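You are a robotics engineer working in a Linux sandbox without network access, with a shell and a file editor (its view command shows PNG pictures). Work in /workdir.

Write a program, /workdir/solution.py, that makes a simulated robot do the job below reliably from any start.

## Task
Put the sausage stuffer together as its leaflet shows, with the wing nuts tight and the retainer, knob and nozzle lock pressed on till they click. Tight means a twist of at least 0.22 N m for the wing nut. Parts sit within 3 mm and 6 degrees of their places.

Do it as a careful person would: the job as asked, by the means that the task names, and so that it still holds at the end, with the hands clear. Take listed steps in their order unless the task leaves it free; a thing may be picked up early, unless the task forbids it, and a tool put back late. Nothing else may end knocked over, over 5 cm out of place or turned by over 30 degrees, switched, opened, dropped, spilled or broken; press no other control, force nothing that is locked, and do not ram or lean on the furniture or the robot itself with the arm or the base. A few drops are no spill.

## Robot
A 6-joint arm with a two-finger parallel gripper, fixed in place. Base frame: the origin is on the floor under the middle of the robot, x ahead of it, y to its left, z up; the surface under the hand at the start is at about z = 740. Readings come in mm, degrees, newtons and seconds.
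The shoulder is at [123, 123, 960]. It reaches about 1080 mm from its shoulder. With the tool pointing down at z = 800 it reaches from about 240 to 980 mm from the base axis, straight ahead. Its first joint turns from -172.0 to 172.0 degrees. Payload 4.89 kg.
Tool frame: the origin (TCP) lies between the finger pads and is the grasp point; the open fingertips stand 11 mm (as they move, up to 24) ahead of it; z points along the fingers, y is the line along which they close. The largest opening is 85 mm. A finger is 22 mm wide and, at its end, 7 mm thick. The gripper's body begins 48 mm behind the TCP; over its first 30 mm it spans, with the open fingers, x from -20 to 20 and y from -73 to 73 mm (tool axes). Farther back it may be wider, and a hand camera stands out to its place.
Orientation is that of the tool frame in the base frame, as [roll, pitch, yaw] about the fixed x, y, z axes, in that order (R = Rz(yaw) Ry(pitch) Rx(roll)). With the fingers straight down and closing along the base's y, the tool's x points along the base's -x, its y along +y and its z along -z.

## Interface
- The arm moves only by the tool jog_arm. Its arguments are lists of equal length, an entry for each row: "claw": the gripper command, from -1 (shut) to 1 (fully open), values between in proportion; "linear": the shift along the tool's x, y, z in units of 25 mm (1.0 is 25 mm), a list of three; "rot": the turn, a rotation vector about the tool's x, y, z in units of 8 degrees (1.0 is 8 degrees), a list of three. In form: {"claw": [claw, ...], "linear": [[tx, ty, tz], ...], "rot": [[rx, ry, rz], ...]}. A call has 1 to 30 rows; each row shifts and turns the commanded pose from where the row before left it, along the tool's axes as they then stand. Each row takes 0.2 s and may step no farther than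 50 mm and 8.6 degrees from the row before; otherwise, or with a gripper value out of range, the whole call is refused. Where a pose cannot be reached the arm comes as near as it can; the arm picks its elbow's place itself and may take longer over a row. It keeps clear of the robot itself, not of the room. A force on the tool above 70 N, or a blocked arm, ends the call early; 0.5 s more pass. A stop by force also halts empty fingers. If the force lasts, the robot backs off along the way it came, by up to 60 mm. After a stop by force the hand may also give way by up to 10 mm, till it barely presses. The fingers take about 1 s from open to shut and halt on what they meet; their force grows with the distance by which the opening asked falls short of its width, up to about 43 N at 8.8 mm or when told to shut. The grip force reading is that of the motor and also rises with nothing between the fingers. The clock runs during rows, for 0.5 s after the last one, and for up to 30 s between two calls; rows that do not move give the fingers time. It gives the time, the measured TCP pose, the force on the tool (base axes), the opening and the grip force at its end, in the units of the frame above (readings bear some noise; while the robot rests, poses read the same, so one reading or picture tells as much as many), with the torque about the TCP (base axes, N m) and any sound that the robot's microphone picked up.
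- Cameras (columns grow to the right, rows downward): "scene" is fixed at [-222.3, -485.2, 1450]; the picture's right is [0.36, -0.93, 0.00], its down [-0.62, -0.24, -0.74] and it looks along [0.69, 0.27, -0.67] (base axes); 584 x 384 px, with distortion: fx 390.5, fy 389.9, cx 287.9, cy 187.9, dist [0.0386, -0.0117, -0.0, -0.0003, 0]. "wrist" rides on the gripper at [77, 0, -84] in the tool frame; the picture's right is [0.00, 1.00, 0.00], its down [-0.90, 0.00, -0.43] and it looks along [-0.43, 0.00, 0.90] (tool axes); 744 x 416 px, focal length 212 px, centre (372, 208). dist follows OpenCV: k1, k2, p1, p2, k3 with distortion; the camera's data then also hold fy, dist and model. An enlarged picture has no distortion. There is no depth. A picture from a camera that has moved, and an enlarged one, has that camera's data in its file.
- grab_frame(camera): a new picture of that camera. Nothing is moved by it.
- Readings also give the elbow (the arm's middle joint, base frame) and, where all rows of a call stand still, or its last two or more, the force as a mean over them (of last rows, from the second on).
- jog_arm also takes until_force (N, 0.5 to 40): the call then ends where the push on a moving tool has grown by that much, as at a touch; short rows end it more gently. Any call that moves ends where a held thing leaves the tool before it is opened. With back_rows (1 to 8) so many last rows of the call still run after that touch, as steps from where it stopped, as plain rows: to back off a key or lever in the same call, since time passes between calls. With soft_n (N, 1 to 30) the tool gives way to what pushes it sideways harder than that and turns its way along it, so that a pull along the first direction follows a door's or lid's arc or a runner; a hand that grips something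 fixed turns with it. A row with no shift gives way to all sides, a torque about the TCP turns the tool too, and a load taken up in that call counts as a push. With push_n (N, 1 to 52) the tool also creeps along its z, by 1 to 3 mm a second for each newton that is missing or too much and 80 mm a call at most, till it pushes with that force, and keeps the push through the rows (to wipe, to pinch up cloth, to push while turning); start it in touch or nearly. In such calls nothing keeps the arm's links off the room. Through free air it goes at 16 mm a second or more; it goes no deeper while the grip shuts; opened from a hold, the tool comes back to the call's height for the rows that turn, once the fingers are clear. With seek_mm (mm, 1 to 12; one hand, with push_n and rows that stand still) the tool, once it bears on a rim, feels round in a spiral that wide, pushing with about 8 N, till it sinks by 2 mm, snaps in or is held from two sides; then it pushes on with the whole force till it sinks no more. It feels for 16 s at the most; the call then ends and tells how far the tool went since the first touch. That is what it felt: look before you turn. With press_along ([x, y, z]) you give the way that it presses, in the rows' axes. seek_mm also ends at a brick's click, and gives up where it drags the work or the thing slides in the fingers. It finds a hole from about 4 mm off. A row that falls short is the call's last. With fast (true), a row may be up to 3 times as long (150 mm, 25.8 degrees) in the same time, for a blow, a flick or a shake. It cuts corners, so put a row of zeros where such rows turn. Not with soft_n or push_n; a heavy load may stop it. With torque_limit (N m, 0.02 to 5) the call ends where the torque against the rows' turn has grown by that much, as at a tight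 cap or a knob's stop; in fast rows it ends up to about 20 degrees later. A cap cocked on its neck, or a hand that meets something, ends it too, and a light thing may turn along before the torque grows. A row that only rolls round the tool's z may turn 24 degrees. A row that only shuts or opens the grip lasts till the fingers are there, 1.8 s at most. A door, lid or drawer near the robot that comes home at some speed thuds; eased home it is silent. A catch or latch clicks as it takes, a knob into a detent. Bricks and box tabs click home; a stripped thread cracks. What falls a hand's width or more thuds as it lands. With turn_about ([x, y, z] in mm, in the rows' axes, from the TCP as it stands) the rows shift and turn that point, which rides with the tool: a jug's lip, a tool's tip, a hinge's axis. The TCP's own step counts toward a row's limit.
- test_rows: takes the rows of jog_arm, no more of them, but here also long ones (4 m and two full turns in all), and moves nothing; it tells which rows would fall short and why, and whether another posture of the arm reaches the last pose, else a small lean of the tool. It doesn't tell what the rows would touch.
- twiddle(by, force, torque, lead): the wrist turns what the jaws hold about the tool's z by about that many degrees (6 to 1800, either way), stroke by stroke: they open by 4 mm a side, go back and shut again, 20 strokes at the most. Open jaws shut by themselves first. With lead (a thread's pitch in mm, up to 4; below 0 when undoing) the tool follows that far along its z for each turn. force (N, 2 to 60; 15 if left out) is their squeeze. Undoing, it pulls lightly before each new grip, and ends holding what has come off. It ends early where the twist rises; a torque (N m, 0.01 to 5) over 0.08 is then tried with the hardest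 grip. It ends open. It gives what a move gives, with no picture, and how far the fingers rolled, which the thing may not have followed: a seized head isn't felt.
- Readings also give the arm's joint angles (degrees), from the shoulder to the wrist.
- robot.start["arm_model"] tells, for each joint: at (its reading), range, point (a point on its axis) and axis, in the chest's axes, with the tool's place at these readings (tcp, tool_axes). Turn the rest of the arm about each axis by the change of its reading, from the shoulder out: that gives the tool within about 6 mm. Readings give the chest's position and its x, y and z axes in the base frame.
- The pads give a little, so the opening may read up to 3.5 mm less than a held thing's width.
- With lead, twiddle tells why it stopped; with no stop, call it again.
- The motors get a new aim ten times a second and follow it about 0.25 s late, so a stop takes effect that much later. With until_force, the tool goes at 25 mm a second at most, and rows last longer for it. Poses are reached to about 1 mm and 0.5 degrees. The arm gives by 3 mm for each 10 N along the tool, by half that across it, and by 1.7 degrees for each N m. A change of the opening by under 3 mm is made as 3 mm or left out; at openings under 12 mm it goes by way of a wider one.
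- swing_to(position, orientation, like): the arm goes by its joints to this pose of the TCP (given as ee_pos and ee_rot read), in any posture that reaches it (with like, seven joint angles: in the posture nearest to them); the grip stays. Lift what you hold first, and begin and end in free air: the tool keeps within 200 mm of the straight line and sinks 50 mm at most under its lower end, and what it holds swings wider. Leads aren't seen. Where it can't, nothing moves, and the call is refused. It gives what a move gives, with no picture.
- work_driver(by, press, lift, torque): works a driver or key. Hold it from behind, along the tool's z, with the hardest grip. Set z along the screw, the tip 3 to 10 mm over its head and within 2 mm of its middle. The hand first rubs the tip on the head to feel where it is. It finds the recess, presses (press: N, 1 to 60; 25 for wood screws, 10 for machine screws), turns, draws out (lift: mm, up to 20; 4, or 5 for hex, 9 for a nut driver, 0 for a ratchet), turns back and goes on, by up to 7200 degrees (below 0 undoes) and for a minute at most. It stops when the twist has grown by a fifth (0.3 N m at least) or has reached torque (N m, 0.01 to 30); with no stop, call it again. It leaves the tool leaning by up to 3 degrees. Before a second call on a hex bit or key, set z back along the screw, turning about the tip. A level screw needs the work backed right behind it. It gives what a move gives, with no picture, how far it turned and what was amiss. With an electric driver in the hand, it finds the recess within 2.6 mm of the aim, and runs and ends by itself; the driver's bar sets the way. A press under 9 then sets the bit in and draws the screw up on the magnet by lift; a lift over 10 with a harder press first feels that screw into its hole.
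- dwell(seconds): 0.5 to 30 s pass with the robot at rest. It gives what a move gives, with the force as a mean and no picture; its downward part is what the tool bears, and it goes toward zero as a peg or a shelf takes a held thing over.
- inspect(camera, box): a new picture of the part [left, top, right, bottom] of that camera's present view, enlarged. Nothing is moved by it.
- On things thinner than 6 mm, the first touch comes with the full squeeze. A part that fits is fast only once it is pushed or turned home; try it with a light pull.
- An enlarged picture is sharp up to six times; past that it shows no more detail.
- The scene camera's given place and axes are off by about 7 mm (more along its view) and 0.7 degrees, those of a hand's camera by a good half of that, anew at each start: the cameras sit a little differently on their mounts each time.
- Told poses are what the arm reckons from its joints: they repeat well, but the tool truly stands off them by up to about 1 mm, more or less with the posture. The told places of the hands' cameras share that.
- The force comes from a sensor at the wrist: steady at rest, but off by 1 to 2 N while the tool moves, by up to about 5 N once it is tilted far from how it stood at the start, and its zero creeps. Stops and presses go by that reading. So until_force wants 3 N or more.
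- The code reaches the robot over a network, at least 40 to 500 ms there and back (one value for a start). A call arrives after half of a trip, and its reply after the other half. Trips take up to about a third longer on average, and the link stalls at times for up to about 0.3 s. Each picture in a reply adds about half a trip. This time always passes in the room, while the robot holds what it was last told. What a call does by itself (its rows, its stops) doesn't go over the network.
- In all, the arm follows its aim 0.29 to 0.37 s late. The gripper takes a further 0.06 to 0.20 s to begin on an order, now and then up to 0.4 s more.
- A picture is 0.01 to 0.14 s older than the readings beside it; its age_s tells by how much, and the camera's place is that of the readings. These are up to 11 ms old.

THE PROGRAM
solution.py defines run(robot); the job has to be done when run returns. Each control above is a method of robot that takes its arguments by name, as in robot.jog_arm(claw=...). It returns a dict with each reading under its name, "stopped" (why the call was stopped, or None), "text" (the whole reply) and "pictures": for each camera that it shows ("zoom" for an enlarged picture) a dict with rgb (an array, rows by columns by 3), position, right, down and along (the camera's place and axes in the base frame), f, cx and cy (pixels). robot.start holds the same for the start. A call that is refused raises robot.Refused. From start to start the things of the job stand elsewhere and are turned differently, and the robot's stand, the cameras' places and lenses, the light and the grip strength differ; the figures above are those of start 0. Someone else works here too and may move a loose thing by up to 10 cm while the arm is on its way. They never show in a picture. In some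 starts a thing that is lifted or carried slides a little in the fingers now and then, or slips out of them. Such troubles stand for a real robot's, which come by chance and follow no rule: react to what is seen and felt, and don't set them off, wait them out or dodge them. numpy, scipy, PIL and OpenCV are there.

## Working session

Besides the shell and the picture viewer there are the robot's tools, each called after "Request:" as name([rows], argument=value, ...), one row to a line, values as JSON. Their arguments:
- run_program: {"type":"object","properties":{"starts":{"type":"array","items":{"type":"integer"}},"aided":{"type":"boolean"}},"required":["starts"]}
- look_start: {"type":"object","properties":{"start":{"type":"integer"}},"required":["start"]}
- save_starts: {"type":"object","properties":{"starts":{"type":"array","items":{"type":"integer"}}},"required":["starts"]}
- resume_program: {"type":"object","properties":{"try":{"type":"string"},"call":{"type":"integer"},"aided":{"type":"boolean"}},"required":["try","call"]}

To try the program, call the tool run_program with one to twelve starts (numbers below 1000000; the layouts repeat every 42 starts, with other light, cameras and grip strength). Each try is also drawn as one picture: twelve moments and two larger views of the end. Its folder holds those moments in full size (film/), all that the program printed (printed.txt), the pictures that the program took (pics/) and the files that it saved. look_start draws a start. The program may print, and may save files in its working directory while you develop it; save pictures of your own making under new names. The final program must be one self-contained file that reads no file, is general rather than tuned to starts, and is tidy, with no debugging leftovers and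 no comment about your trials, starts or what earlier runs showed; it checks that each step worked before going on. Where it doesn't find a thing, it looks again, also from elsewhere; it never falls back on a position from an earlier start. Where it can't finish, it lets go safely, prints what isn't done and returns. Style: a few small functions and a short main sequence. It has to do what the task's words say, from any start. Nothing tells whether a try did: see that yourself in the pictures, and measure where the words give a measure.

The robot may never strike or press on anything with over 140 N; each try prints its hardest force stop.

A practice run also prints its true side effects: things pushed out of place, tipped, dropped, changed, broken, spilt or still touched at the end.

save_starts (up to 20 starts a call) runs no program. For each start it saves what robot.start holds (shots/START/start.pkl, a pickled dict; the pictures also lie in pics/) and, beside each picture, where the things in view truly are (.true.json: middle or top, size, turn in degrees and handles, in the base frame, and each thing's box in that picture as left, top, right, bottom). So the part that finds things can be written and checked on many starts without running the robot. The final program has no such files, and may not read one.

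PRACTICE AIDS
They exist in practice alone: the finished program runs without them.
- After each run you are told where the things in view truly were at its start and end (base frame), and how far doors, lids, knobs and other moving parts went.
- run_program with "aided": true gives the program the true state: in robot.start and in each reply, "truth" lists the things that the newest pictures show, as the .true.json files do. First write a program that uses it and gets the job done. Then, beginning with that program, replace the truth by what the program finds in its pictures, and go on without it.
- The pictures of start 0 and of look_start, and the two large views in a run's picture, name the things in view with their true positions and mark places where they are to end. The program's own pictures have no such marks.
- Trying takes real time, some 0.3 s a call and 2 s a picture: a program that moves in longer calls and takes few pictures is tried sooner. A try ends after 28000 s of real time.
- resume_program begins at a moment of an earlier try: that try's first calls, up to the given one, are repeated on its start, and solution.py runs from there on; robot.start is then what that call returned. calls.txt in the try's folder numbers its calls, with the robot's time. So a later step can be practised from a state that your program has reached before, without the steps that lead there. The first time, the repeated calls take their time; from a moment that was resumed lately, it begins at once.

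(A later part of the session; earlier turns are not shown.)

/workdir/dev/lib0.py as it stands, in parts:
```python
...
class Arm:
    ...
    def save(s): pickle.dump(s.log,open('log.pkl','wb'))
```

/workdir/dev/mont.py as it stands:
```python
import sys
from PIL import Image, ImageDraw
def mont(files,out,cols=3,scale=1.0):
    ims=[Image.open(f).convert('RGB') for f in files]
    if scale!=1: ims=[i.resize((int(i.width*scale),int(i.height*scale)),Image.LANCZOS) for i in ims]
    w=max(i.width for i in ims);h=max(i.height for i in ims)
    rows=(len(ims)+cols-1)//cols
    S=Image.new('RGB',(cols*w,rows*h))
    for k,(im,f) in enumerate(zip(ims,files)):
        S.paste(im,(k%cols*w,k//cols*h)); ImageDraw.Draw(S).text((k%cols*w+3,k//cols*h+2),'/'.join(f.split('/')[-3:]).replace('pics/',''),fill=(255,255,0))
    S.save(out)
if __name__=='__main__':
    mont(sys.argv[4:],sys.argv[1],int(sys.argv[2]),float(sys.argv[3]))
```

Request:
run_program(starts=[0], aided=true)

```text
start 0: the program ran to its end; ended at 222 s after 202 calls; force stops 0; side effects: none; picture: runs/005_start0/film.png
truly, at the start (base frame, mm): outlet cup middle [748.0, -74.0, 774.0], turned -136.0 degrees; gasket middle [785.0, 117.0, 760.0], turned -136.0 degrees; plunger middle [827.0, -154.0, 839.0], turned -136.0 degrees; piston seal middle [724.0, 58.0, 761.0], turned -136.0 degrees; barrel middle [885.0, -28.0, 810.0], turned -135.0 degrees; cross head middle [838.0, 32.0, 756.0], turned 37.0 degrees; guide bush middle [363.0, -566.0, 760.0], turned -63.0 degrees; washer middle [367.0, -282.0, 759.0], turned -137.0 degrees; washer middle [316.0, -330.0, 759.0], turned -137.0 degrees; steel nozzle middle [168.0, -470.0, 752.0], turned 50.0 degrees; wide nozzle middle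 [445.0, -457.0, 792.0], turned 70.0 degrees; thin nozzle middle [396.0, -359.0, 782.0], turned -142.0 degrees; retainer disc middle [679.0, 14.0, 755.0], turned -120.0 degrees; wing nut middle [553.0, -442.0, 758.0], turned -94.0 degrees; wing nut middle [363.0, -425.0, 758.0], turned 49.0 degrees; palm knob middle [493.0, -496.0, 768.0], turned 31.0 degrees
truly, at the end (base frame, mm): outlet cup middle [748.0, -74.0, 774.0], turned -136.0 degrees; plunger middle [827.0, -154.0, 839.0], turned -136.0 degrees; piston seal middle [724.0, 58.0, 761.0], turned -136.0 degrees; barrel middle [885.0, -28.0, 810.0], turned -135.0 degrees; cross head middle [838.0, 32.0, 756.0], turned 37.0 degrees; guide bush middle [363.0, -566.0, 760.0], turned -63.0 degrees; washer middle [367.0, -282.0, 759.0], turned -137.0 degrees; washer middle [316.0, -330.0, 759.0], turned -137.0 degrees; steel nozzle middle [168.0, -470.0, 752.0], turned 50.0 degrees; wide nozzle middle [445.0, -457.0, 792.0], turned 70.0 degrees; thin nozzle middle [396.0, -359.0, 782.0], turned -142.0 degrees; retainer disc middle [679.0, 14.0, 755.0], turned -120.0 degrees; wing nut middle [553.0, -442.0, 758.0], turned -94.0 degrees; wing nut middle [363.0, -425.0, 758.0], turned 49.0 degrees; palm knob middle [493.0, -496.0, 768.0], turned 31.0 degrees; nozzle lock middle [290.0, -371.0, 758.0], turned 57.0 degrees
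.1 -0.3] F [0.8, 0.2, 0.0] None
wide [ 378. -386.  960.]
go t 153.2 err [0.9 0.6 1. ] [-0.1 -0.   0.1] F [-0.5, 0.1, -0.2] None
wide [ 214. -388.  958.]
go t 156.2 err [10.8  0.2  0.3] [1.2 1.1 1.9] F [-1.4, 0.3, 0.4] None
go t 159.5 err [0.3 0.2 0. ] [ 0.1 -0.1  0. ] F [-0.2, 0.5, -0.7] None
thin [ 419. -383.  973.]
go t 161.2 err [ 0.3 -0.4 -0.1] [-0.1 -0.2 -0.2] F [0.8, -0.1, -0.3] None
thin [ 329. -288.  950.]
go t 164.3 err [0.4 0.6 1.4] [ 0.4  0.4 -0. ] F [-0.2, 0.3, 0.0] None
thin [ 165. -290.  948.]
go t 167.2 err [-0.5 -0.8 -1. ] [ 0.2 -0.4  0.2] F [-1.1, 0.2, 0.0] None
go t 170.5 err [ 0.8  1.2 -0.2] [ 0.  -0.2 -0.1] F [-0.1, 0.6, 0.2] None
washer [ 390. -306.  950.]
go t 172.0 err [-0.3 -0.1  0.1] [-0.1  0.4 -0.2] F [0.9, -0.3, 0.5] None
washer [ 300. -211.  927.]
go t 175.2 err [-0.1  0.3  0. ] [ 0.2 -0.  -0.1] F [-0.2, 0.7, -0.6] None
washer [ 136. -213.  925.]
go t 177.8 err [85.5  1.1  0.4] [ 7.1 11.  14.2] F [-1.0, -0.1, 0.3] None
go t 180.6 err [ 0.6 -0.4  0.1] [ 0.3  0.2 -0.1] F [0.3, 0.5, 0.1] None
nut2 [ 386. -449.  949.]
go t 182.7 err [ 0.4  0.8 -0.6] [-0.4 -0.2 -0.1] F [1.1, 0.3, 0.5] None
nut2 [ 296. -354.  926.]
go t 185.6 err [-0.5 -0.2  1.1] [ 0.1 -0.   0. ] F [-0.1, 0.2, -0.5] None
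nut2 [ 132. -356.  924.]
go t 188.4 err [61.9  0.5  0.9] [ 4.9  8.  10.1] F [-0.5, 0.3, 0.4] None
go t 191.3 err [-0.4  1.  -0.3] [-0.  -0.1  0.2] F [0.1, 0.3, -0.7] None
bush [ 386. -590.  951.]
go t 193.3 err [0.9 0.5 0. ] [-0.2  0.1 -0.1] F [0.0, -0.3, 0.2] None
bush [ 296. -495.  928.]
go t 196.6 err [-0.2 -1.4  0.1] [ 0.1 -0.2 -0.1] F [-0.4, 0.8, -0.5] None
bush [ 132. -497.  926.]
go t 199.6 err [4.4 0.4 0.1] [0.3 0.6 0.7] F [-2.0, 0.0, -0.3] None
go t 202.7 err [-0.2  0.5  0.4] [0.1 0.  0. ] F [-0.4, 0.8, -0.4] None
lock [ 308. -416.  948.]
go t 204.3 err [-0.6 -0.3 -0.3] [ 0.1 -0.1 -0.3] F [0.6, 0.0, 0.4] None
lock [ 218. -321.  925.]
go t 207.2 err [0.6 0.4 0.3] [-0.2 -0.   0.1] F [-0.2, 0.5, -0.3] None
lock [  54. -323.  923.]
go t 209.8 err [90.8  0.8  1.2] [ 7.  11.8 14.9] F [-1.2, 0.5, 0.3] None
go t 212.6 err [-0.1  0.5  0.3] [ 0.3 -0.3 -0.1] F [0.1, 0.3, -0.2] None
steel [ 191. -494.  943.]
go t 214.5 err [-1.   0.5 -1.2] [-0.4  0.1  0.4] F [1.0, 0.1, 0.9] None
steel [ 101. -399.  920.]
go t 217.7 err [ 13.1 -14.7   3.5] [-0.2  5.9  0. ] F [-0.6, 0.2, -0.3] None
steel [ -63. -401.  918.]
go t 219.9 err [177.6 -12.8   5.3] [11.5 27.3 28. ] F [-0.4, 0.4, -0.3] None
go t 222.4 err [-0.3  1.   0. ] [ 0.  -0.2  0. ] F [-0.1, 0.7, -0.4] None
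```

```bash
cd /workdir; d=$(ls -d runs/* | tail -1); grep -v None $d/printed.txt | tr '\n' ' '; ls $d; python3 dev/mont.py dev/m.png 3 0.75 $(ls $d/pics/*zoom.png | head -14)
```

```text
base [ 623. -252. 1043.] base [ 586. -228. 1065.] base [ 587. -240. 1084.] base [ 478. -344. 1090.] base [ 406. -223. 1075.] base [ 467.  -87. 1075.] base [ 553. -178. 1077.] base [ 605.  -34. 1075.] base [ 722. -112. 1090.] base [ 613. -216. 1084.] base [ 600. -214. 1065.] base [450. -70. 936.] base [446. -65. 987.] cup [ 771.  -98. 1010.] cup [ 646.   34. 1003.] cup [692. 161. 940.] gasket [808.  93. 951.] gasket [718. 188. 928.] gasket [729. 352. 926.] seal [747.  34. 952.] seal [657. 129. 929.] seal [668. 293. 927.] ret [702. -10. 946.] ret [612.  85. 923.] ret [623. 249. 921.] head [861.   8. 992.] head [736. 140. 985.] head [782. 267. 922.] barrel [ 908.  -52. 1046.] barrel [ 783.   80. 1039.] barrel [829. 207. 976.] plunger [ 850. -178. 1006.] plunger [725. -46. 999.] plunger [771.  81. 936.] knob [ 516. -520.  959.] knob [ 426. -425.  936.] knob [ 262. -427.  934.] nut1 [ 576. -466.  949.] nut1 [ 486. -371.  926.] nut1 [ 322. -373.  924.] wide [ 468. -481.  983.] wide [ 378. -386.  960.] wide [ 214. -388.  958.] thin [ 419. -383.  973.] thin [ 329. -288.  950.] thin [ 165. -290.  948.] washer [ 390. -306.  950.] washer [ 300. -211.  927.] washer [ 136. -213.  925.] nut2 [ 386. -449.  949.] nut2 [ 296. -354.  926.] nut2 [ 132. -356.  924.] bush [ 386. -590.  951.] bush [ 296. -495.  928.] bush [ 132. -497.  926.] lock [ 308. -416.  948.] lock [ 218. -321.  925.] lock [  54. -323.  923.] steel [ 191. -494.  943.] steel [ 101. -399.  920.] steel [ -63. -401.  918.] calls.txt
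film
film.png
log.pkl
pics
printed.txt
solution.py
```

View /workdir/dev/m.png

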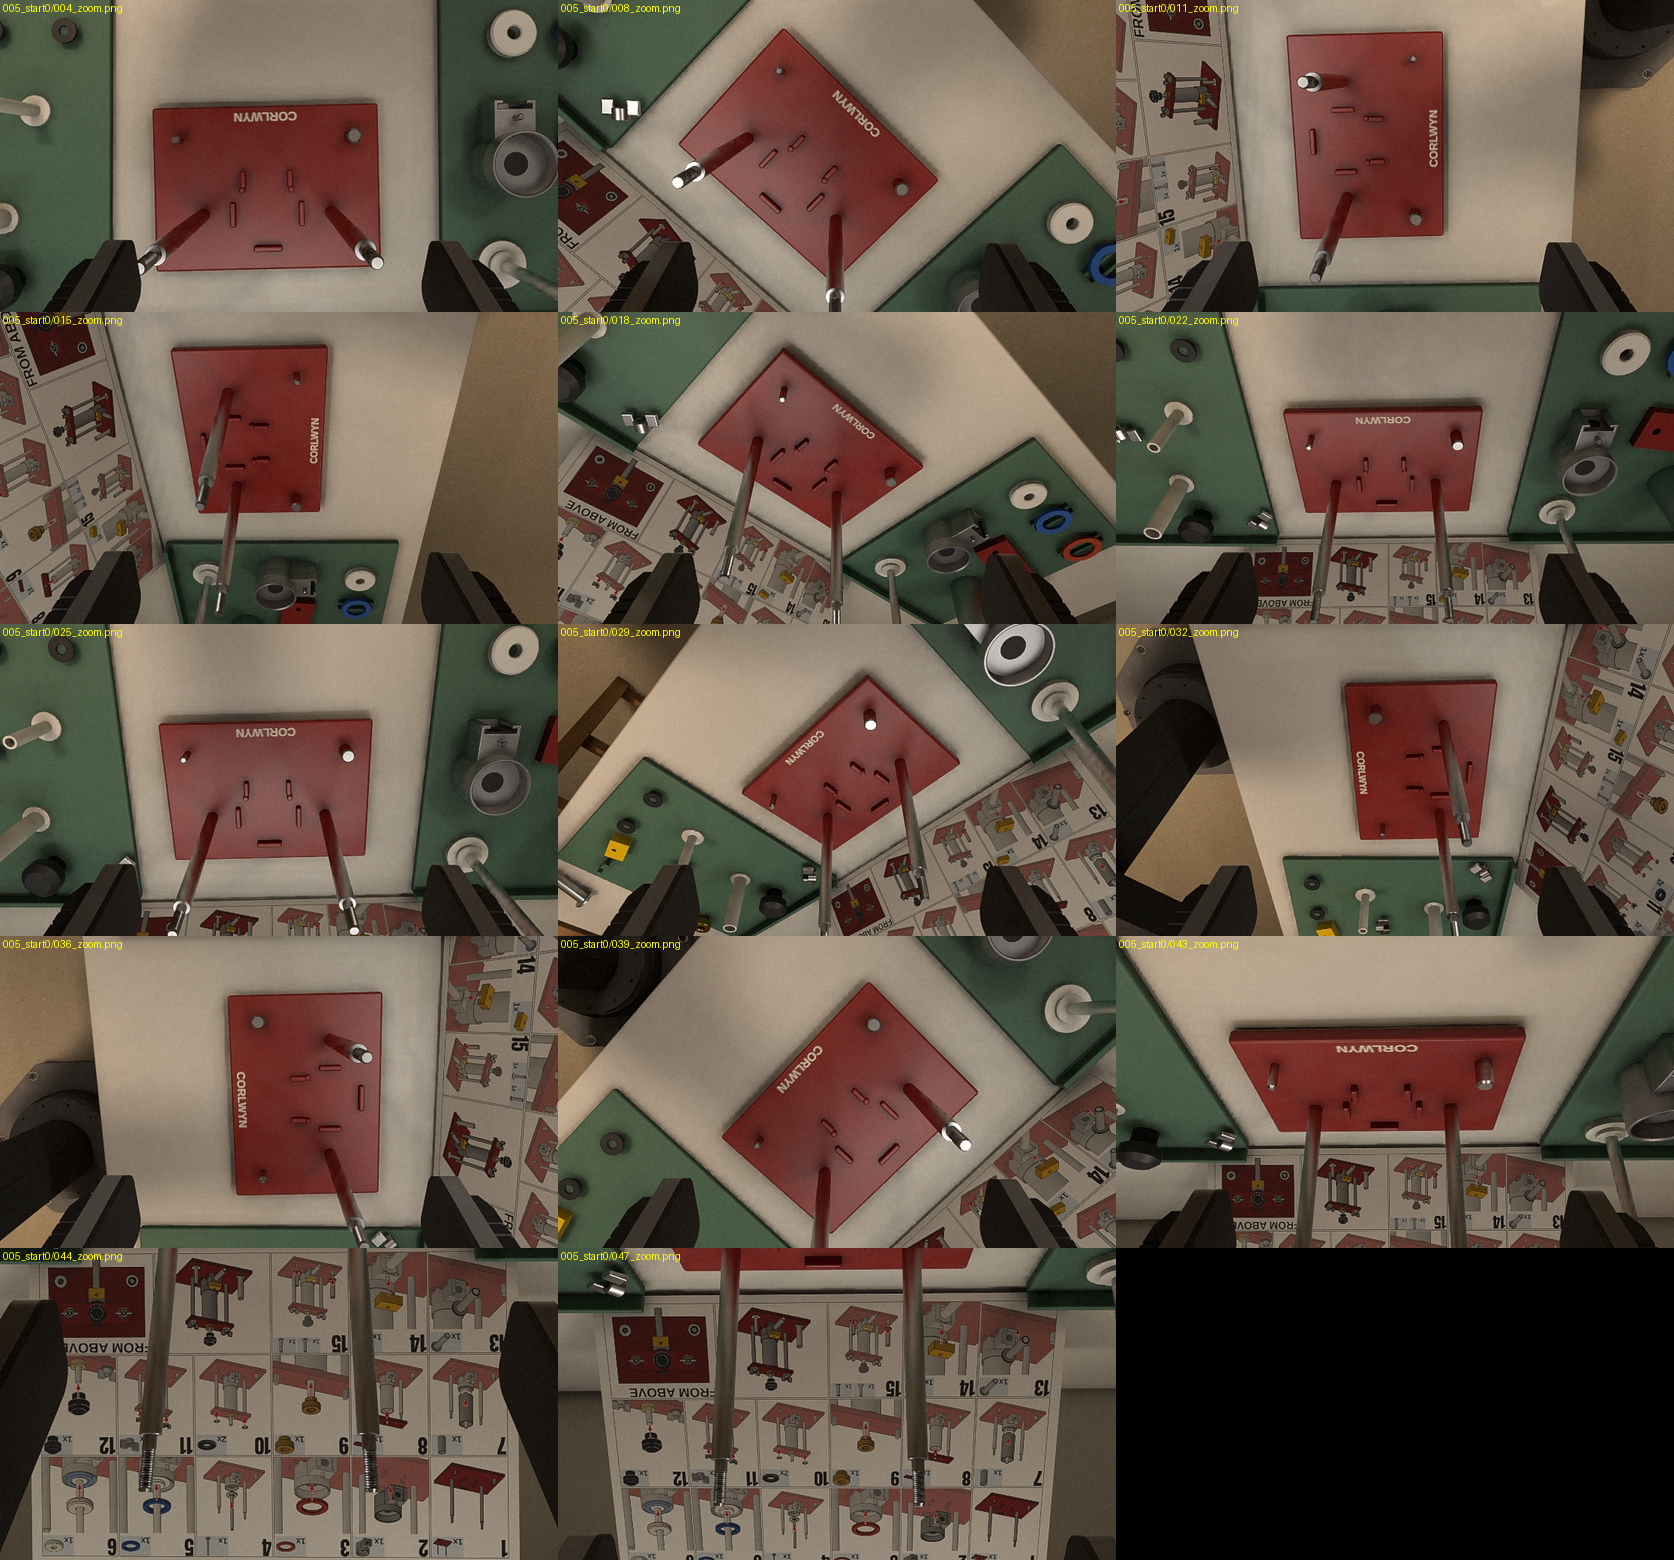

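```bash
cd /workdir; cat > dev/crops.py <<'E'
import pickle,sys,numpy as np,cv2
from PIL import Image
L=pickle.load(open(sys.argv[1],'rb'))
tags=sys.argv[3:]
rows=[]
for t in tags:
    ims=[l['pic']['rgb'][::-1,::-1][:416,140:604] for l in L if l['tag']==t]
    rows.append(np.hstack(ims))
S=np.vstack(rows); S=(255*(S/255.)**0.7).astype(np.uint8)
Image.fromarray(S).save(sys.argv[2])
E
python3 dev/crops.py runs/005_start0/log.pkl dev/m.png cup gasket seal ret; python3 - <<'E'
import pickle,numpy as np
from PIL import Image
L=pickle.load(open('/workdir/runs/005_start0/log.pkl','rb'))
P=dict(knob=([493,-496,768],70),nut1=([553,-442,758],60),wide=([445,-457,792],110),thin=([396,-359,782],90),washer=([367,-282,759],50),nut2=([363,-425,758],60),bush=([363,-566,760],55),lock=([290,-371,758],60),steel=([168,-470,752],100),plunger=([827,-154,765],70),barrel=([885,-28,810],160),head=([838,32,756],190))
def crop(p,c,s):
    q=np.array([p['right'],p['down'],p['along']])@(np.array(c)-p['position']); u=p['cx']+p['f']*q[0]/q[2]; v=p['cy']+p['f']*q[1]/q[2]; r=s/2*p['f']/q[2]
    im=Image.fromarray((255*(p['rgb']/255.)**0.7).astype(np.uint8)).crop((u-r,v-r,u+r,v+r)).resize((270,270),Image.LANCZOS).rotate(180); return im
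S=Image.new('RGB',(270*6,270*6))
k=0
for n,(c,s) in P.items():
    for l in L:
        if l['tag']==n: S.paste(crop(l['pic'],c,s),(k%6*270,k//6*270)); k+=1
S.save('/workdir/dev/m2.png')
E
```

```text
(no output)
```

View /workdir/dev/m.png

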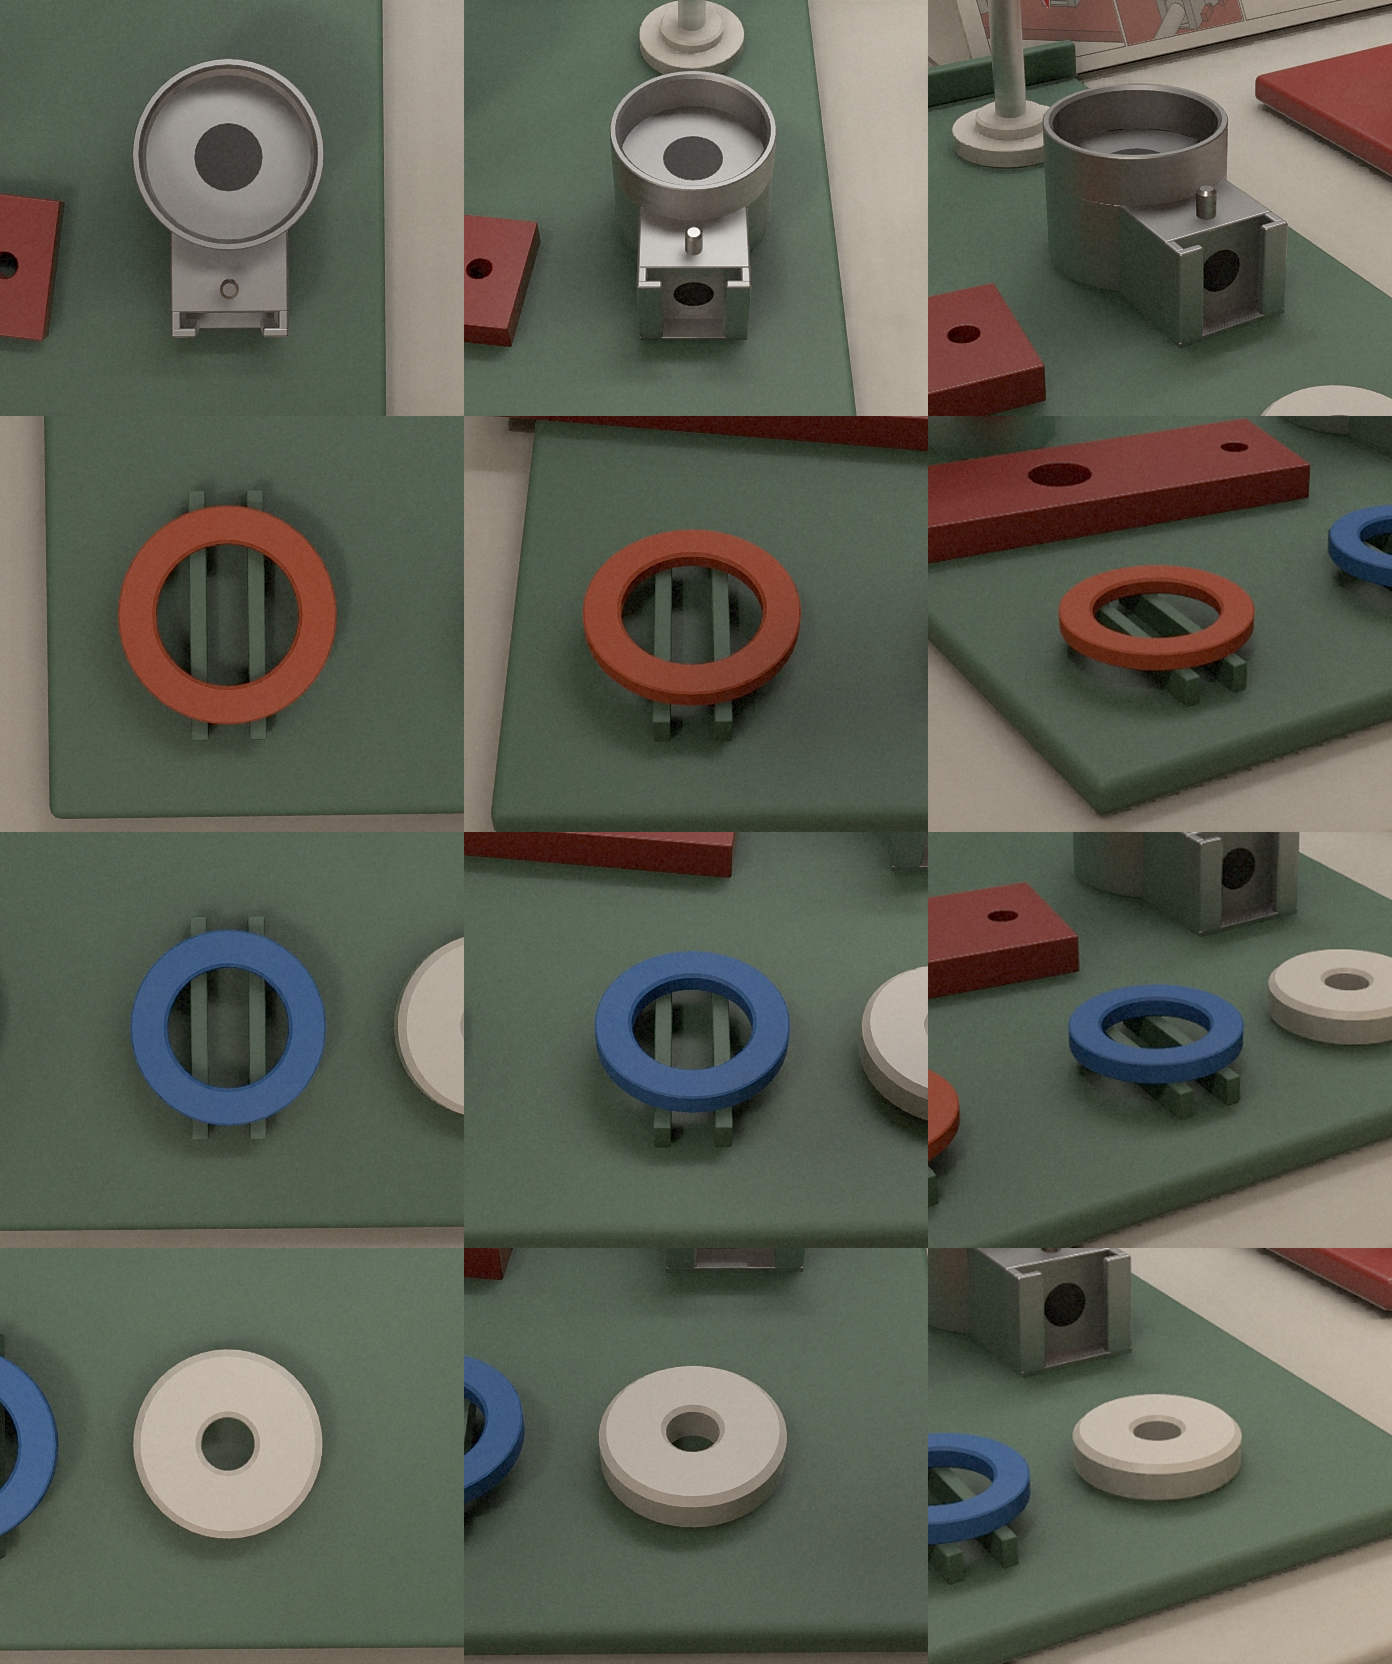

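View /workdir/dev/m2.png

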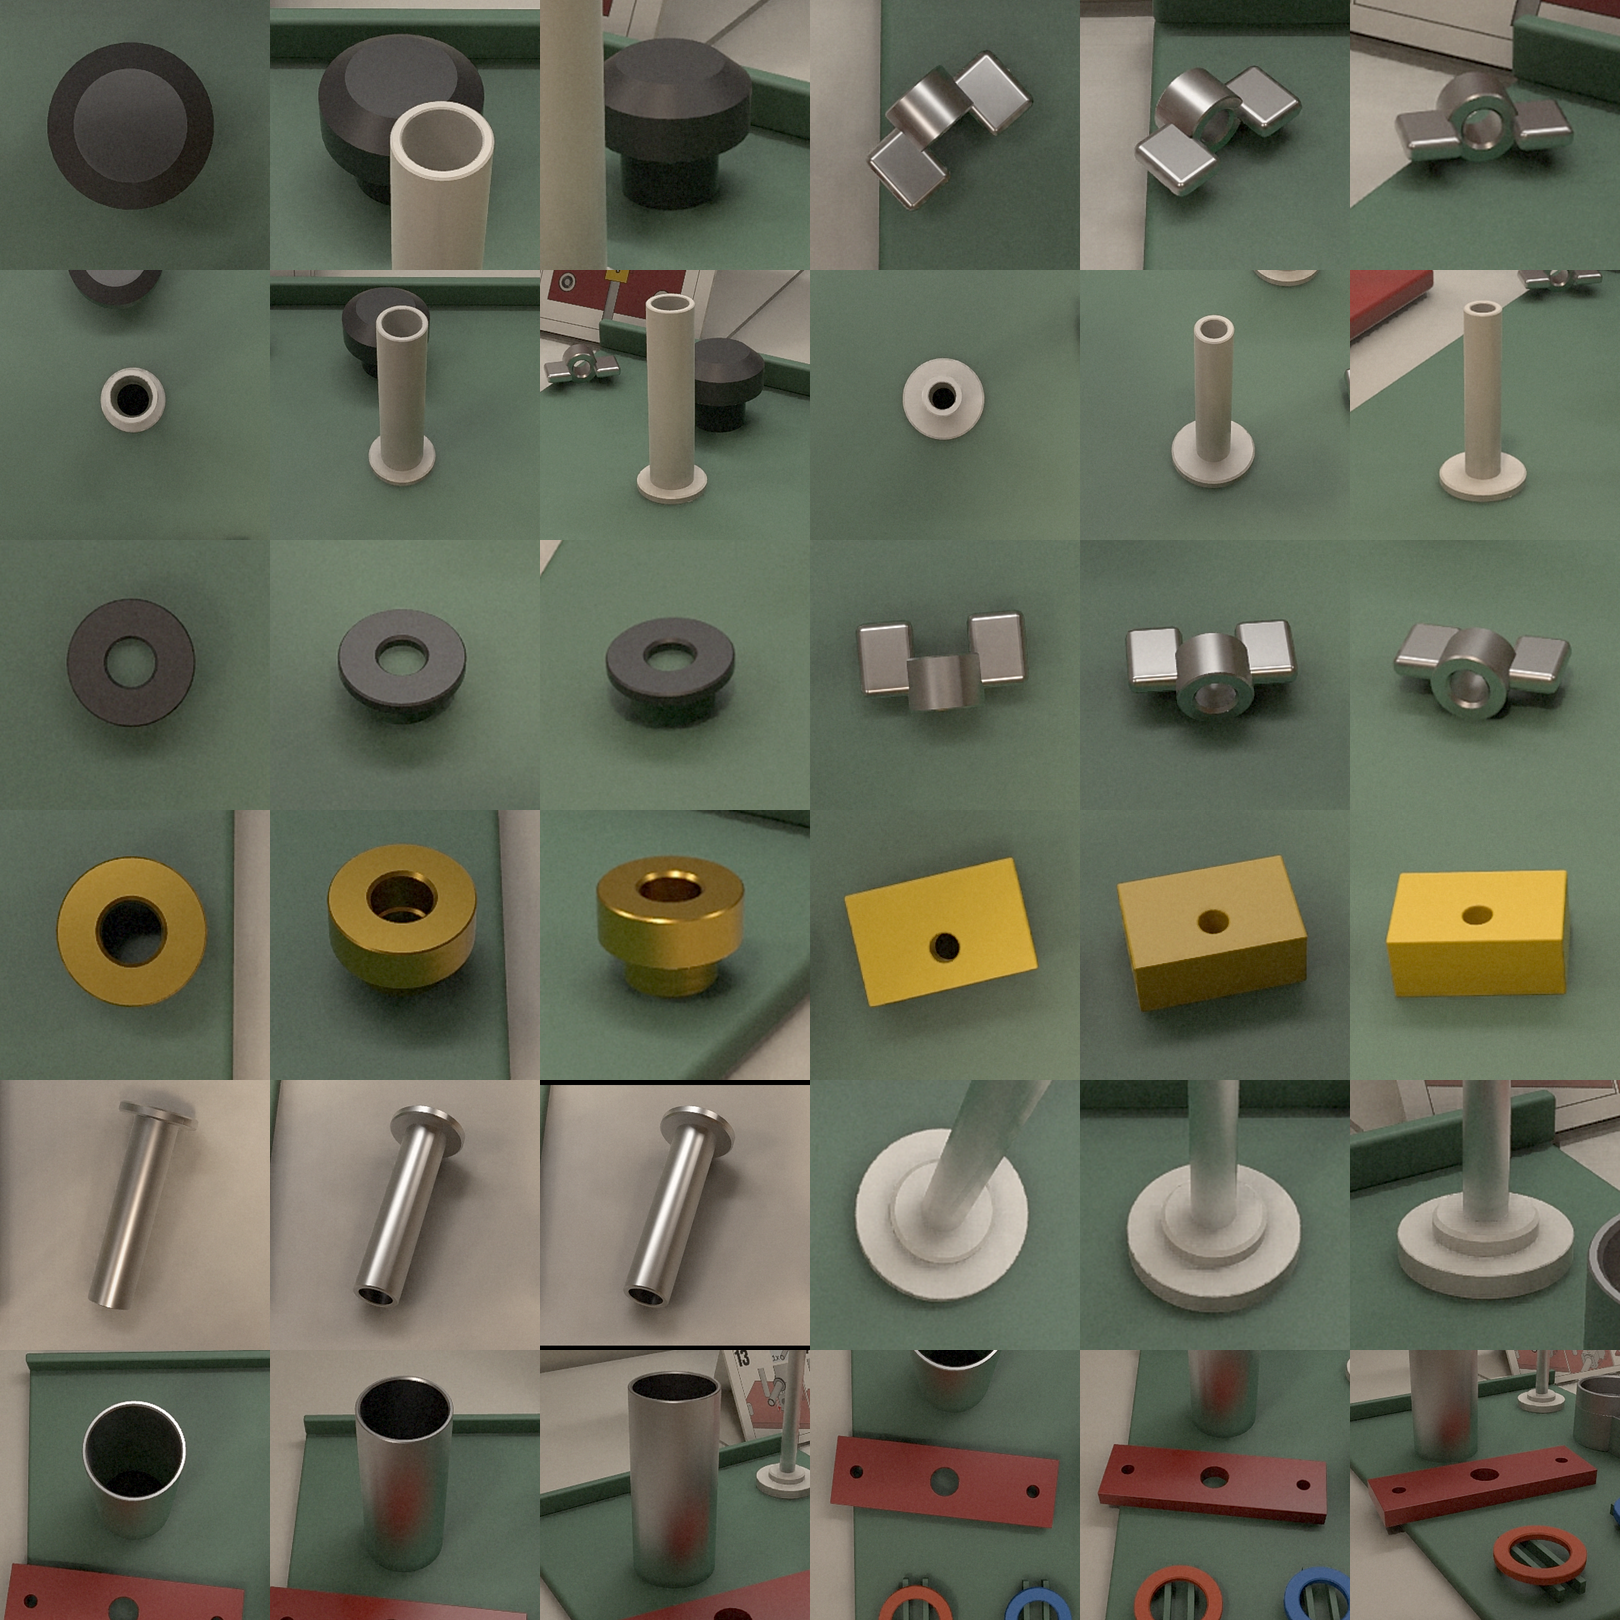

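```bash
cd /workdir; cat > dev/conv.py <<'E'
import json,cv2,numpy as np,pickle
from scipy.spatial.transform import Rotation as Rot
def load(n):
    return cv2.imread(f'runs/004_start0/pics/{n}.png',0), json.load(open(f'runs/004_start0/pics/{n}.json'))
a,ja=load('009_wrist')
print(ja)
for n in ['002_zoom','003_zoom','004_zoom','005_zoom','008_zoom']:
    b,jb=load(n); s=jb['f']/ja['f']
    # predicted map (pixel centre at +0.5) from a to b
    M=np.array([[1/s,0,(0.5-jb['cx'])/s+ja['cx']-0.5],[0,1/s,(0.5-jb['cy'])/s+ja['cy']-0.5]],np.float32)
    bb=cv2.GaussianBlur(b.astype(np.float32),(0,0),s*0.5)
    cc,W=cv2.findTransformECC(bb,a.astype(np.float32),M.copy(),cv2.MOTION_AFFINE,(3,200,1e-7),None,1)
    print(n,jb['f'],jb['cx'],jb['cy'],b.shape,round(cc,3),(W-M)@[372,208,1],W[0,0]*s,W[1,1]*s, jb['position'],jb['right'])
L=pickle.load(open('runs/005_start0/log.pkl','rb'))
X=[]
for l in L:
    p=l['pic'];R=Rot.from_euler('xyz',l['last']['ee_rot'],degrees=True).as_matrix()
    Rc=np.array([p['right'],p['down'],p['along']]).T
    X.append(np.r_[R.T@(p['position']-l['last']['ee_pos']),Rot.from_matrix(R.T@Rc).as_euler('xyz',degrees=True)])
X=np.array(X);print(X.mean(0),X.std(0))
E
python3 dev/conv.py
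```

```text
{'position': [585.6, -203.3, 1094.7], 'right': [0.7266, 0.6871, -0.0], 'down': [0.4431, -0.4685, 0.7644], 'along': [0.5252, -0.5554, -0.6448], 'f': 211.7, 'cx': 372.0, 'cy': 208.0, 'age_s': 0.103}
002_zoom 380.9 372.0 208.0 (416, 744) 0.988 [-0.11631992 -0.35700944] 1.0004089 1.000995 [585.6, -203.5, 1095.0] [0.7272, 0.6866, 0.0005]
003_zoom 846.8 660.0 440.0 (416, 744) 0.982 [-0.16798557 -0.19709551] 1.0010899 1.0007715 [585.6, -203.5, 1094.8] [0.727, 0.6867, 0.0004]
004_zoom 846.8 84.0 440.0 (416, 744) 0.977 [-0.07096305  0.01499016] 1.0010622 0.9997445 [585.6, -203.4, 1094.7] [0.7269, 0.6869, 0.0002]
005_zoom 846.8 660.0 208.0 (416, 744) 0.983 [-0.03674093 -0.01067185] 0.99993086 1.0004756 [585.6, -203.3, 1094.7] [0.7267, 0.687, 0.0001]
008_zoom 846.8 84.0 -24.0 (416, 744) 0.989 [-0.00335989  0.04568079] 0.9997816 0.9998102 [585.6, -203.3, 1094.7] [0.7266, 0.6871, -0.0]
[ 7.75000591e+01  4.53821898e-02 -8.42596663e+01 -2.55016402e+01
 -3.76948090e-02  8.99839843e+01] [0.28571334 0.34616324 0.31055062 0.03761864 0.03761909 0.03035698]
```

```bash
cd /workdir; cat > dev/tri.py <<'E'
# SIFT bundle adjustment: independent check of hand-eye and the pose noise
import cv2,numpy as np,pickle
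from scipy.spatial.transform import Rotation as Rot
from scipy.optimize import least_squares
L=[l for l in pickle.load(open('runs/005_start0/log.pkl','rb')) if l['tag']=='base']
sift=cv2.SIFT_create(contrastThreshold=0.01)
F=[]
for l in L:
    p=l['pic'];g=cv2.cvtColor(p['rgb'],cv2.COLOR_RGB2GRAY); g=cv2.resize(g,None,fx=1,fy=1)
    k,d=sift.detectAndCompute(g,None); uv=np.array([x.pt for x in k])+0.5-0.25
    F.append((np.c_[(uv-[p['cx'],p['cy']])/p['f'],np.ones(len(uv))],d,np.array([p['right'],p['down'],p['along']]).T,np.array(p['position']),p['f']))
M=[]
for i in range(len(F)):
    for j in range(i):
        if np.linalg.norm(F[i][3]-F[j][3])<20: continue
        m=[a for a,b in cv2.BFMatcher().knnMatch(F[i][1],F[j][1],k=2) if a.distance<0.7*b.distance]
        for a in m: M.append((i,j,*F[i][0][a.queryIdx],*F[j][0][a.trainIdx]))
M=np.array(M);I=M[:,0].astype(int);J=M[:,1].astype(int)
Rs=np.array([f[2] for f in F]);Ps=np.array([f[3] for f in F])
def res(x,full=False):
    dR=Rot.from_rotvec(np.radians(x[3:6])).as_matrix();R=Rs@dR;P=Ps+Rs@x[:3]
    if len(x)>6: P=P+x[6:].reshape(-1,3)
    a=np.einsum('nij,nj->ni',R[I],M[:,2:5]);b=np.einsum('nij,nj->ni',R[J],M[:,5:8])
    n=np.cross(a,b);n/=np.linalg.norm(n,axis=1)[:,None]
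    return np.einsum('ni,ni->n',n,P[I]-P[J])
ok=np.abs(res(np.zeros(6)))<10;M=M[ok];I=I[ok];J=J[ok];print(len(M))
s=least_squares(res,np.zeros(6),loss='cauchy',f_scale=1);s=least_squares(res,s.x,loss='cauchy',f_scale=0.3)
print(s.x,np.median(abs(s.fun)))
s2=least_squares(lambda x:np.r_[res(x),x[6:]*0.3],np.r_[s.x,np.zeros(3*len(F))],loss='cauchy',f_scale=0.3)
print(s2.x[:6],np.median(abs(s2.fun[:len(M)])));print(s2.x[6:].reshape(-1,3).round(2))
E
python3 dev/tri.py; python3 - <<'E'
import pickle,numpy as np
from PIL import Image
from scipy.spatial.transform import Rotation as Rot
S=Image.new('RGB',(800,4*200))
for i in range(8):
    d=pickle.load(open(f'/workdir/shots/{i}/start.pkl','rb'));p=d['pictures']['wrist']
    R=Rot.from_euler('xyz',d['ee_rot'],degrees=True).as_matrix();Rc=np.array([p['right'],p['down'],p['along']]).T
    print((R.T@(p['position']-d['ee_pos'])).round(1),Rot.from_matrix(R.T@Rc).as_euler('xyz',degrees=True).round(2))
E
```

```text
6023
[-0.99500839 -4.49553322 -2.1137195  -0.23249704  0.04423024 -0.23486273] 0.3122178742816857
[-1.27775549e+00  7.62641835e-01  3.80604375e+02 -3.06759034e-01
  3.92499952e-02 -1.72419812e-01] 0.00011698501742073413
[[ -0.     0.6   39.59]
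 [ -2.67   1.32  18.8 ]
 [  0.39  -0.08  -0.58]
 [ 27.71  27.39 -38.5 ]
 [ 43.35  -1.21 -35.26]
 [ 30.44 -33.17 -35.89]
 [  4.32  -4.15   1.18]
 [  0.47 -44.77 -35.94]
 [-26.83 -28.69 -39.18]
 [ -0.99  -4.67  -0.1 ]
 [  1.15   1.88  19.24]
 [ -0.34  -0.17  38.01]
 [ -0.34  -0.17  38.01]
 [-19.72  21.17 -74.65]]
[ 77.3   0.4 -84.6] [-2.544e+01 -6.000e-02  8.998e+01]
[ 77.8   0.5 -84.2] [-2.55e+01  7.00e-02  9.00e+01]
[ 77.3  -0.7 -84.1] [-2.552e+01 -3.000e-02  8.994e+01]
[ 76.2   0.6 -84.4] [-2.548e+01 -1.000e-02  8.998e+01]
[ 77.4  -0.9 -84.1] [-2.551e+01 -2.000e-02  8.992e+01]
[ 77.   -0.6 -84.2] [-2.553e+01 -5.000e-02  9.011e+01]
[ 76.4   0.8 -84.1] [-25.46   0.1   89.92]
[ 75.9  -0.3 -84. ] [-2.558e+01 -2.000e-02  9.009e+01]
```

```bash
cd /workdir; cat > dev/dev1.py <<'E'
import numpy as np,pickle
from scipy.spatial.transform import Rotation as Rot
np.set_printoptions(suppress=True,linewidth=200)
L=pickle.load(open('runs/005_start0/log.pkl','rb'))
RM=Rot.from_euler('xyz',[-25.5,0,90],degrees=True).as_matrix()
for l in L[:32]:
    p=l['pic'];Rc=np.array([p['right'],p['down'],p['along']]).T; R=Rc@RM.T
    d=p['position']-R@[77,0,-84.2]-l['last']['ee_pos']
    print(l['tag'],l['last']['ee_pos'],d.round(1),(R.T@d).round(1))
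for i in range(8):
    d=pickle.load(open(f'/workdir/shots/{i}/start.pkl','rb'));p=d['pictures']['wrist']
    Rc=np.array([p['right'],p['down'],p['along']]).T; R=Rc@RM.T
    print(d['ee_pos'],(p['position']-R@[77,0,-84.2]-d['ee_pos']).round(1), np.round(np.array(d['arm_model']['tcp'])+d['chest position']-d['ee_pos'],1), d['arm_model']['point'][1:])
E
python3 dev/dev1.py
```

```text
base [622.3, -251.9, 1043.0] [-0.1  0.3 -0.3] [0.1 0.1 0.4]
base [586.9, -227.9, 1064.9] [-0.5  0.6  0. ] [0.5 0.6 0.1]
base [587.1, -240.8, 1084.5] [-0.3  0.9 -0.2] [-0.4  0.8  0.1]
base [477.4, -343.4, 1090.8] [-0.5  0.6  0.1] [-0.1  0.8 -0. ]
base [406.7, -223.0, 1075.1] [-0.7  0.5 -0.2] [0.7 0.5 0. ]
base [466.4, -86.8, 1075.3] [-0.6  0.7 -0.1] [ 0.9  0.  -0.1]
base [552.5, -179.2, 1075.9] [-0.5  0.3 -0.1] [ 0.6 -0.1  0.2]
base [605.3, -33.9, 1074.8] [-0.9  0.3  0.2] [ 0.2 -0.9 -0.3]
base [722.0, -112.5, 1090.7] [-0.7  0.5 -0.1] [-0.1 -0.8  0.2]
base [613.5, -215.3, 1084.0] [-0.8  0.3 -0.1] [-0.4 -0.7  0.1]
base [599.8, -214.2, 1064.2] [-0.7  0.2  0.3] [ 0.2 -0.7 -0.2]
base [450.7, -68.8, 936.7] [-0.3  0.7 -0.2] [ 0.7  0.3 -0.3]
base [450.7, -68.8, 936.7] [-0.3  0.7 -0.2] [ 0.7  0.3 -0.3]
base [445.3, -65.4, 986.6] [-0.5  0.7 -0.2] [ 0.7  0.1 -0.5]
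cup [769.9, -97.1, 1009.7] [-0.3  0.5 -0.1] [0.5 0.1 0.3]
cup [646.2, 33.4, 1003.1] [-0.8  0.5  0. ] [ 0.8 -0.2 -0.2]
cup [691.8, 161.1, 940.3] [-0.5  0.7  0. ] [ 0.6 -0.4 -0.5]
gasket [807.6, 92.8, 950.0] [-0.4 -0.1  0.2] [ 0.3 -0.4 -0.1]
gasket [717.7, 186.8, 928.0] [-0.3  0.6 -0.2] [0.7 0.2 0.1]
gasket [728.3, 352.2, 925.6] [-0.6  0.6 -0. ] [ 0.6 -0.4 -0.4]
seal [747.1, 34.5, 951.9] [-0.4  0.3 -0.1] [ 0.4 -0.1  0.3]
seal [657.6, 127.8, 928.5] [-0.4  0.7 -0.1] [ 0.8  0.2 -0.1]
seal [667.7, 292.4, 927.2] [-0.7  0.7  0. ] [ 0.6 -0.5 -0.5]
ret [702.4, -10.3, 945.6] [-0.3  0.3 -0.2] [ 0.3 -0.   0.4]
ret [611.5, 84.4, 922.5] [-0.3  0.5  0.1] [ 0.6  0.1 -0.2]
ret [623.7, 248.5, 921.3] [-0.6  0.5  0. ] [ 0.5 -0.5 -0.4]
head [855.4, 8.3, 990.8] [-0.2  0.   0. ] [ 0.1 -0.1  0. ]
head [734.8, 139.5, 986.0] [-0.5  0.4  0. ] [ 0.6 -0.1 -0.1]
head [781.3, 266.8, 920.7] [-0.6  0.7  0.2] [ 0.6 -0.4 -0.7]
barrel [861.7, -1.1, 1041.9] [-0.4  0.2 -0.2] [ 0.4 -0.1  0.3]
barrel [782.4, 80.0, 1038.7] [-0.4  0.5  0. ] [ 0.6  0.1 -0.2]
barrel [828.8, 206.6, 975.7] [-0.6  0.7  0.1] [ 0.6 -0.4 -0.6]
[559.0, -103.4, 1004.7] [-0.4  0.3  0.3] [ 0.  -0.1 -0.1] [[122.5, 123.0, 0.0], [122.5, 123.0, 0.0], [85.1, -4.9, 424.3], [412.4, -171.3, 286.9], [469.9, -58.1, 286.9], [559.1, -103.4, 186.9]]
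[178.3, -446.7, 1047.7] [-0.8  0.6 -0. ] [-0.  -0.1 -0.1] [[197.9, -4.9, 0.0], [197.9, -4.9, 0.0], [68.4, 38.2, 423.3], [54.9, -342.3, 329.8], [181.8, -346.8, 329.8], [178.2, -446.7, 229.8]]
[571.6, -38.8, 1057.1] [-0.3 -0.7 -0.1] [0.  0.1 0. ] [[106.0, 130.1, 0.0], [106.0, 130.1, 0.0], [74.1, 2.4, 424.8], [434.7, -125.2, 339.1], [477.1, -5.4, 339.1], [571.4, -38.8, 239.1]]
[360.0, -400.3, 1064.3] [0.8 0.6 0.2] [0.1 0.  0.1] [[188.6, 50.2, 0.0], [188.6, 50.2, 0.0], [65.8, 4.5, 425.0], [205.4, -353.3, 346.4], [323.7, -307.1, 346.4], [360.0, -400.2, 246.4]]
[477.4, -270.5, 1019.1] [-0.3 -0.8 -0.1] [-0.1 -0.1  0. ] [[163.6, 91.2, 0.0], [163.6, 91.2, 0.0], [69.8, -0.6, 424.9], [315.7, -279.7, 301.1], [411.0, -195.7, 301.1], [477.2, -270.7, 201.1]]
[584.6, -174.1, 1068.4] [ 0.  -0.8  0. ] [0.  0.3 0.1] [[133.9, 116.6, 0.0], [133.9, 116.6, 0.0], [106.5, -21.2, 422.0], [432.1, -227.5, 350.5], [500.1, -120.2, 350.5], [584.5, -173.8, 250.5]]
[484.6, -329.5, 1076.9] [ 0.5  1.1 -0.2] [-0.   0.1 -0.1] [[169.1, 84.5, 0.0], [169.1, 84.5, 0.0], [86.3, -22.5, 423.6], [323.1, -328.2, 359.0], [423.5, -250.4, 359.0], [484.7, -329.4, 258.9]]
[389.1, -422.7, 994.0] [ 1.2 -0.5 -0.1] [ 0. -0.  0.] [[186.6, 54.9, 0.0], [186.6, 54.9, 0.0], [88.2, -47.4, 421.5], [233.1, -381.4, 276.1], [349.6, -330.8, 276.1], [389.3, -422.6, 176.0]]
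```

```bash
cd /workdir; cat > dev/ortho.py <<'E'
import numpy as np,pickle,cv2
from scipy.spatial.transform import Rotation as Rot
from PIL import Image,ImageDraw
HE=np.array([-0.995,-4.5,-2.11,-0.232,0.044,-0.235])
def cam(p,x=HE):
    R=np.array([p['right'],p['down'],p['along']]).T; return R@Rot.from_rotvec(np.radians(x[3:])).as_matrix(),p['position']+R@x[:3]
def rect(p,o,ex,ey,w,h,s,grid=10):
    R,t=cam(p);u,v=np.meshgrid((np.arange(w*s)+.5)/s-w/2,h/2-(np.arange(h*s)+.5)/s)
    X=(np.array(o)+u[...,None]*ex+v[...,None]*ey-t)@R
    im=cv2.remap(p['rgb'],(p['f']*X[...,0]/X[...,2]+p['cx']-.5).astype('f4'),(p['f']*X[...,1]/X[...,2]+p['cy']-.5).astype('f4'),cv2.INTER_CUBIC)
    im=Image.fromarray((255*(im/255.)**.65).astype('u1'));d=ImageDraw.Draw(im)
    for a in range(-500,500,grid):
        for b in range(-500,500,grid):
            x,y=(a+w/2)*s,(h/2-b)*s
            d.line([x-2,y,x+2,y],fill=(0,255,255));d.line([x,y-2,x,y+2],fill=(0,255,255))
        d.text(((a+w/2)*s,0),str(a),fill=(255,255,0));d.text((0,(h/2-a)*s),str(a),fill=(255,255,0))
    return im
if __name__=='__main__':
    L=[l for l in pickle.load(open('runs/005_start0/log.pkl','rb')) if l['tag']=='base']
    h=np.radians(-45.9);ey=np.array([np.cos(h),np.sin(h),0]);ex=np.cross(ey,[0,0,1]);o=np.array([604,-232,754.])
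    S=Image.new('RGB',(1500,1100))
    S.paste(rect(L[0]['pic'],o,ex,ey,250,190,3,20),(0,0));S.paste(rect(L[3]['pic'],o,ex,ey,250,190,3,20),(750,0))
    S.paste(rect(L[11]['pic'],o-ey*55,ex,np.array([0,0,1.]),250,80,3,10),(0,580))
    S.paste(rect(L[13]['pic'],o+ey*25+[0,0,140],ex,np.array([0,0,1.]),180,130,4,10),(750,580))
    S.save('dev/m.png')
E
python3 dev/ortho.py
```

```text
(no output)
```

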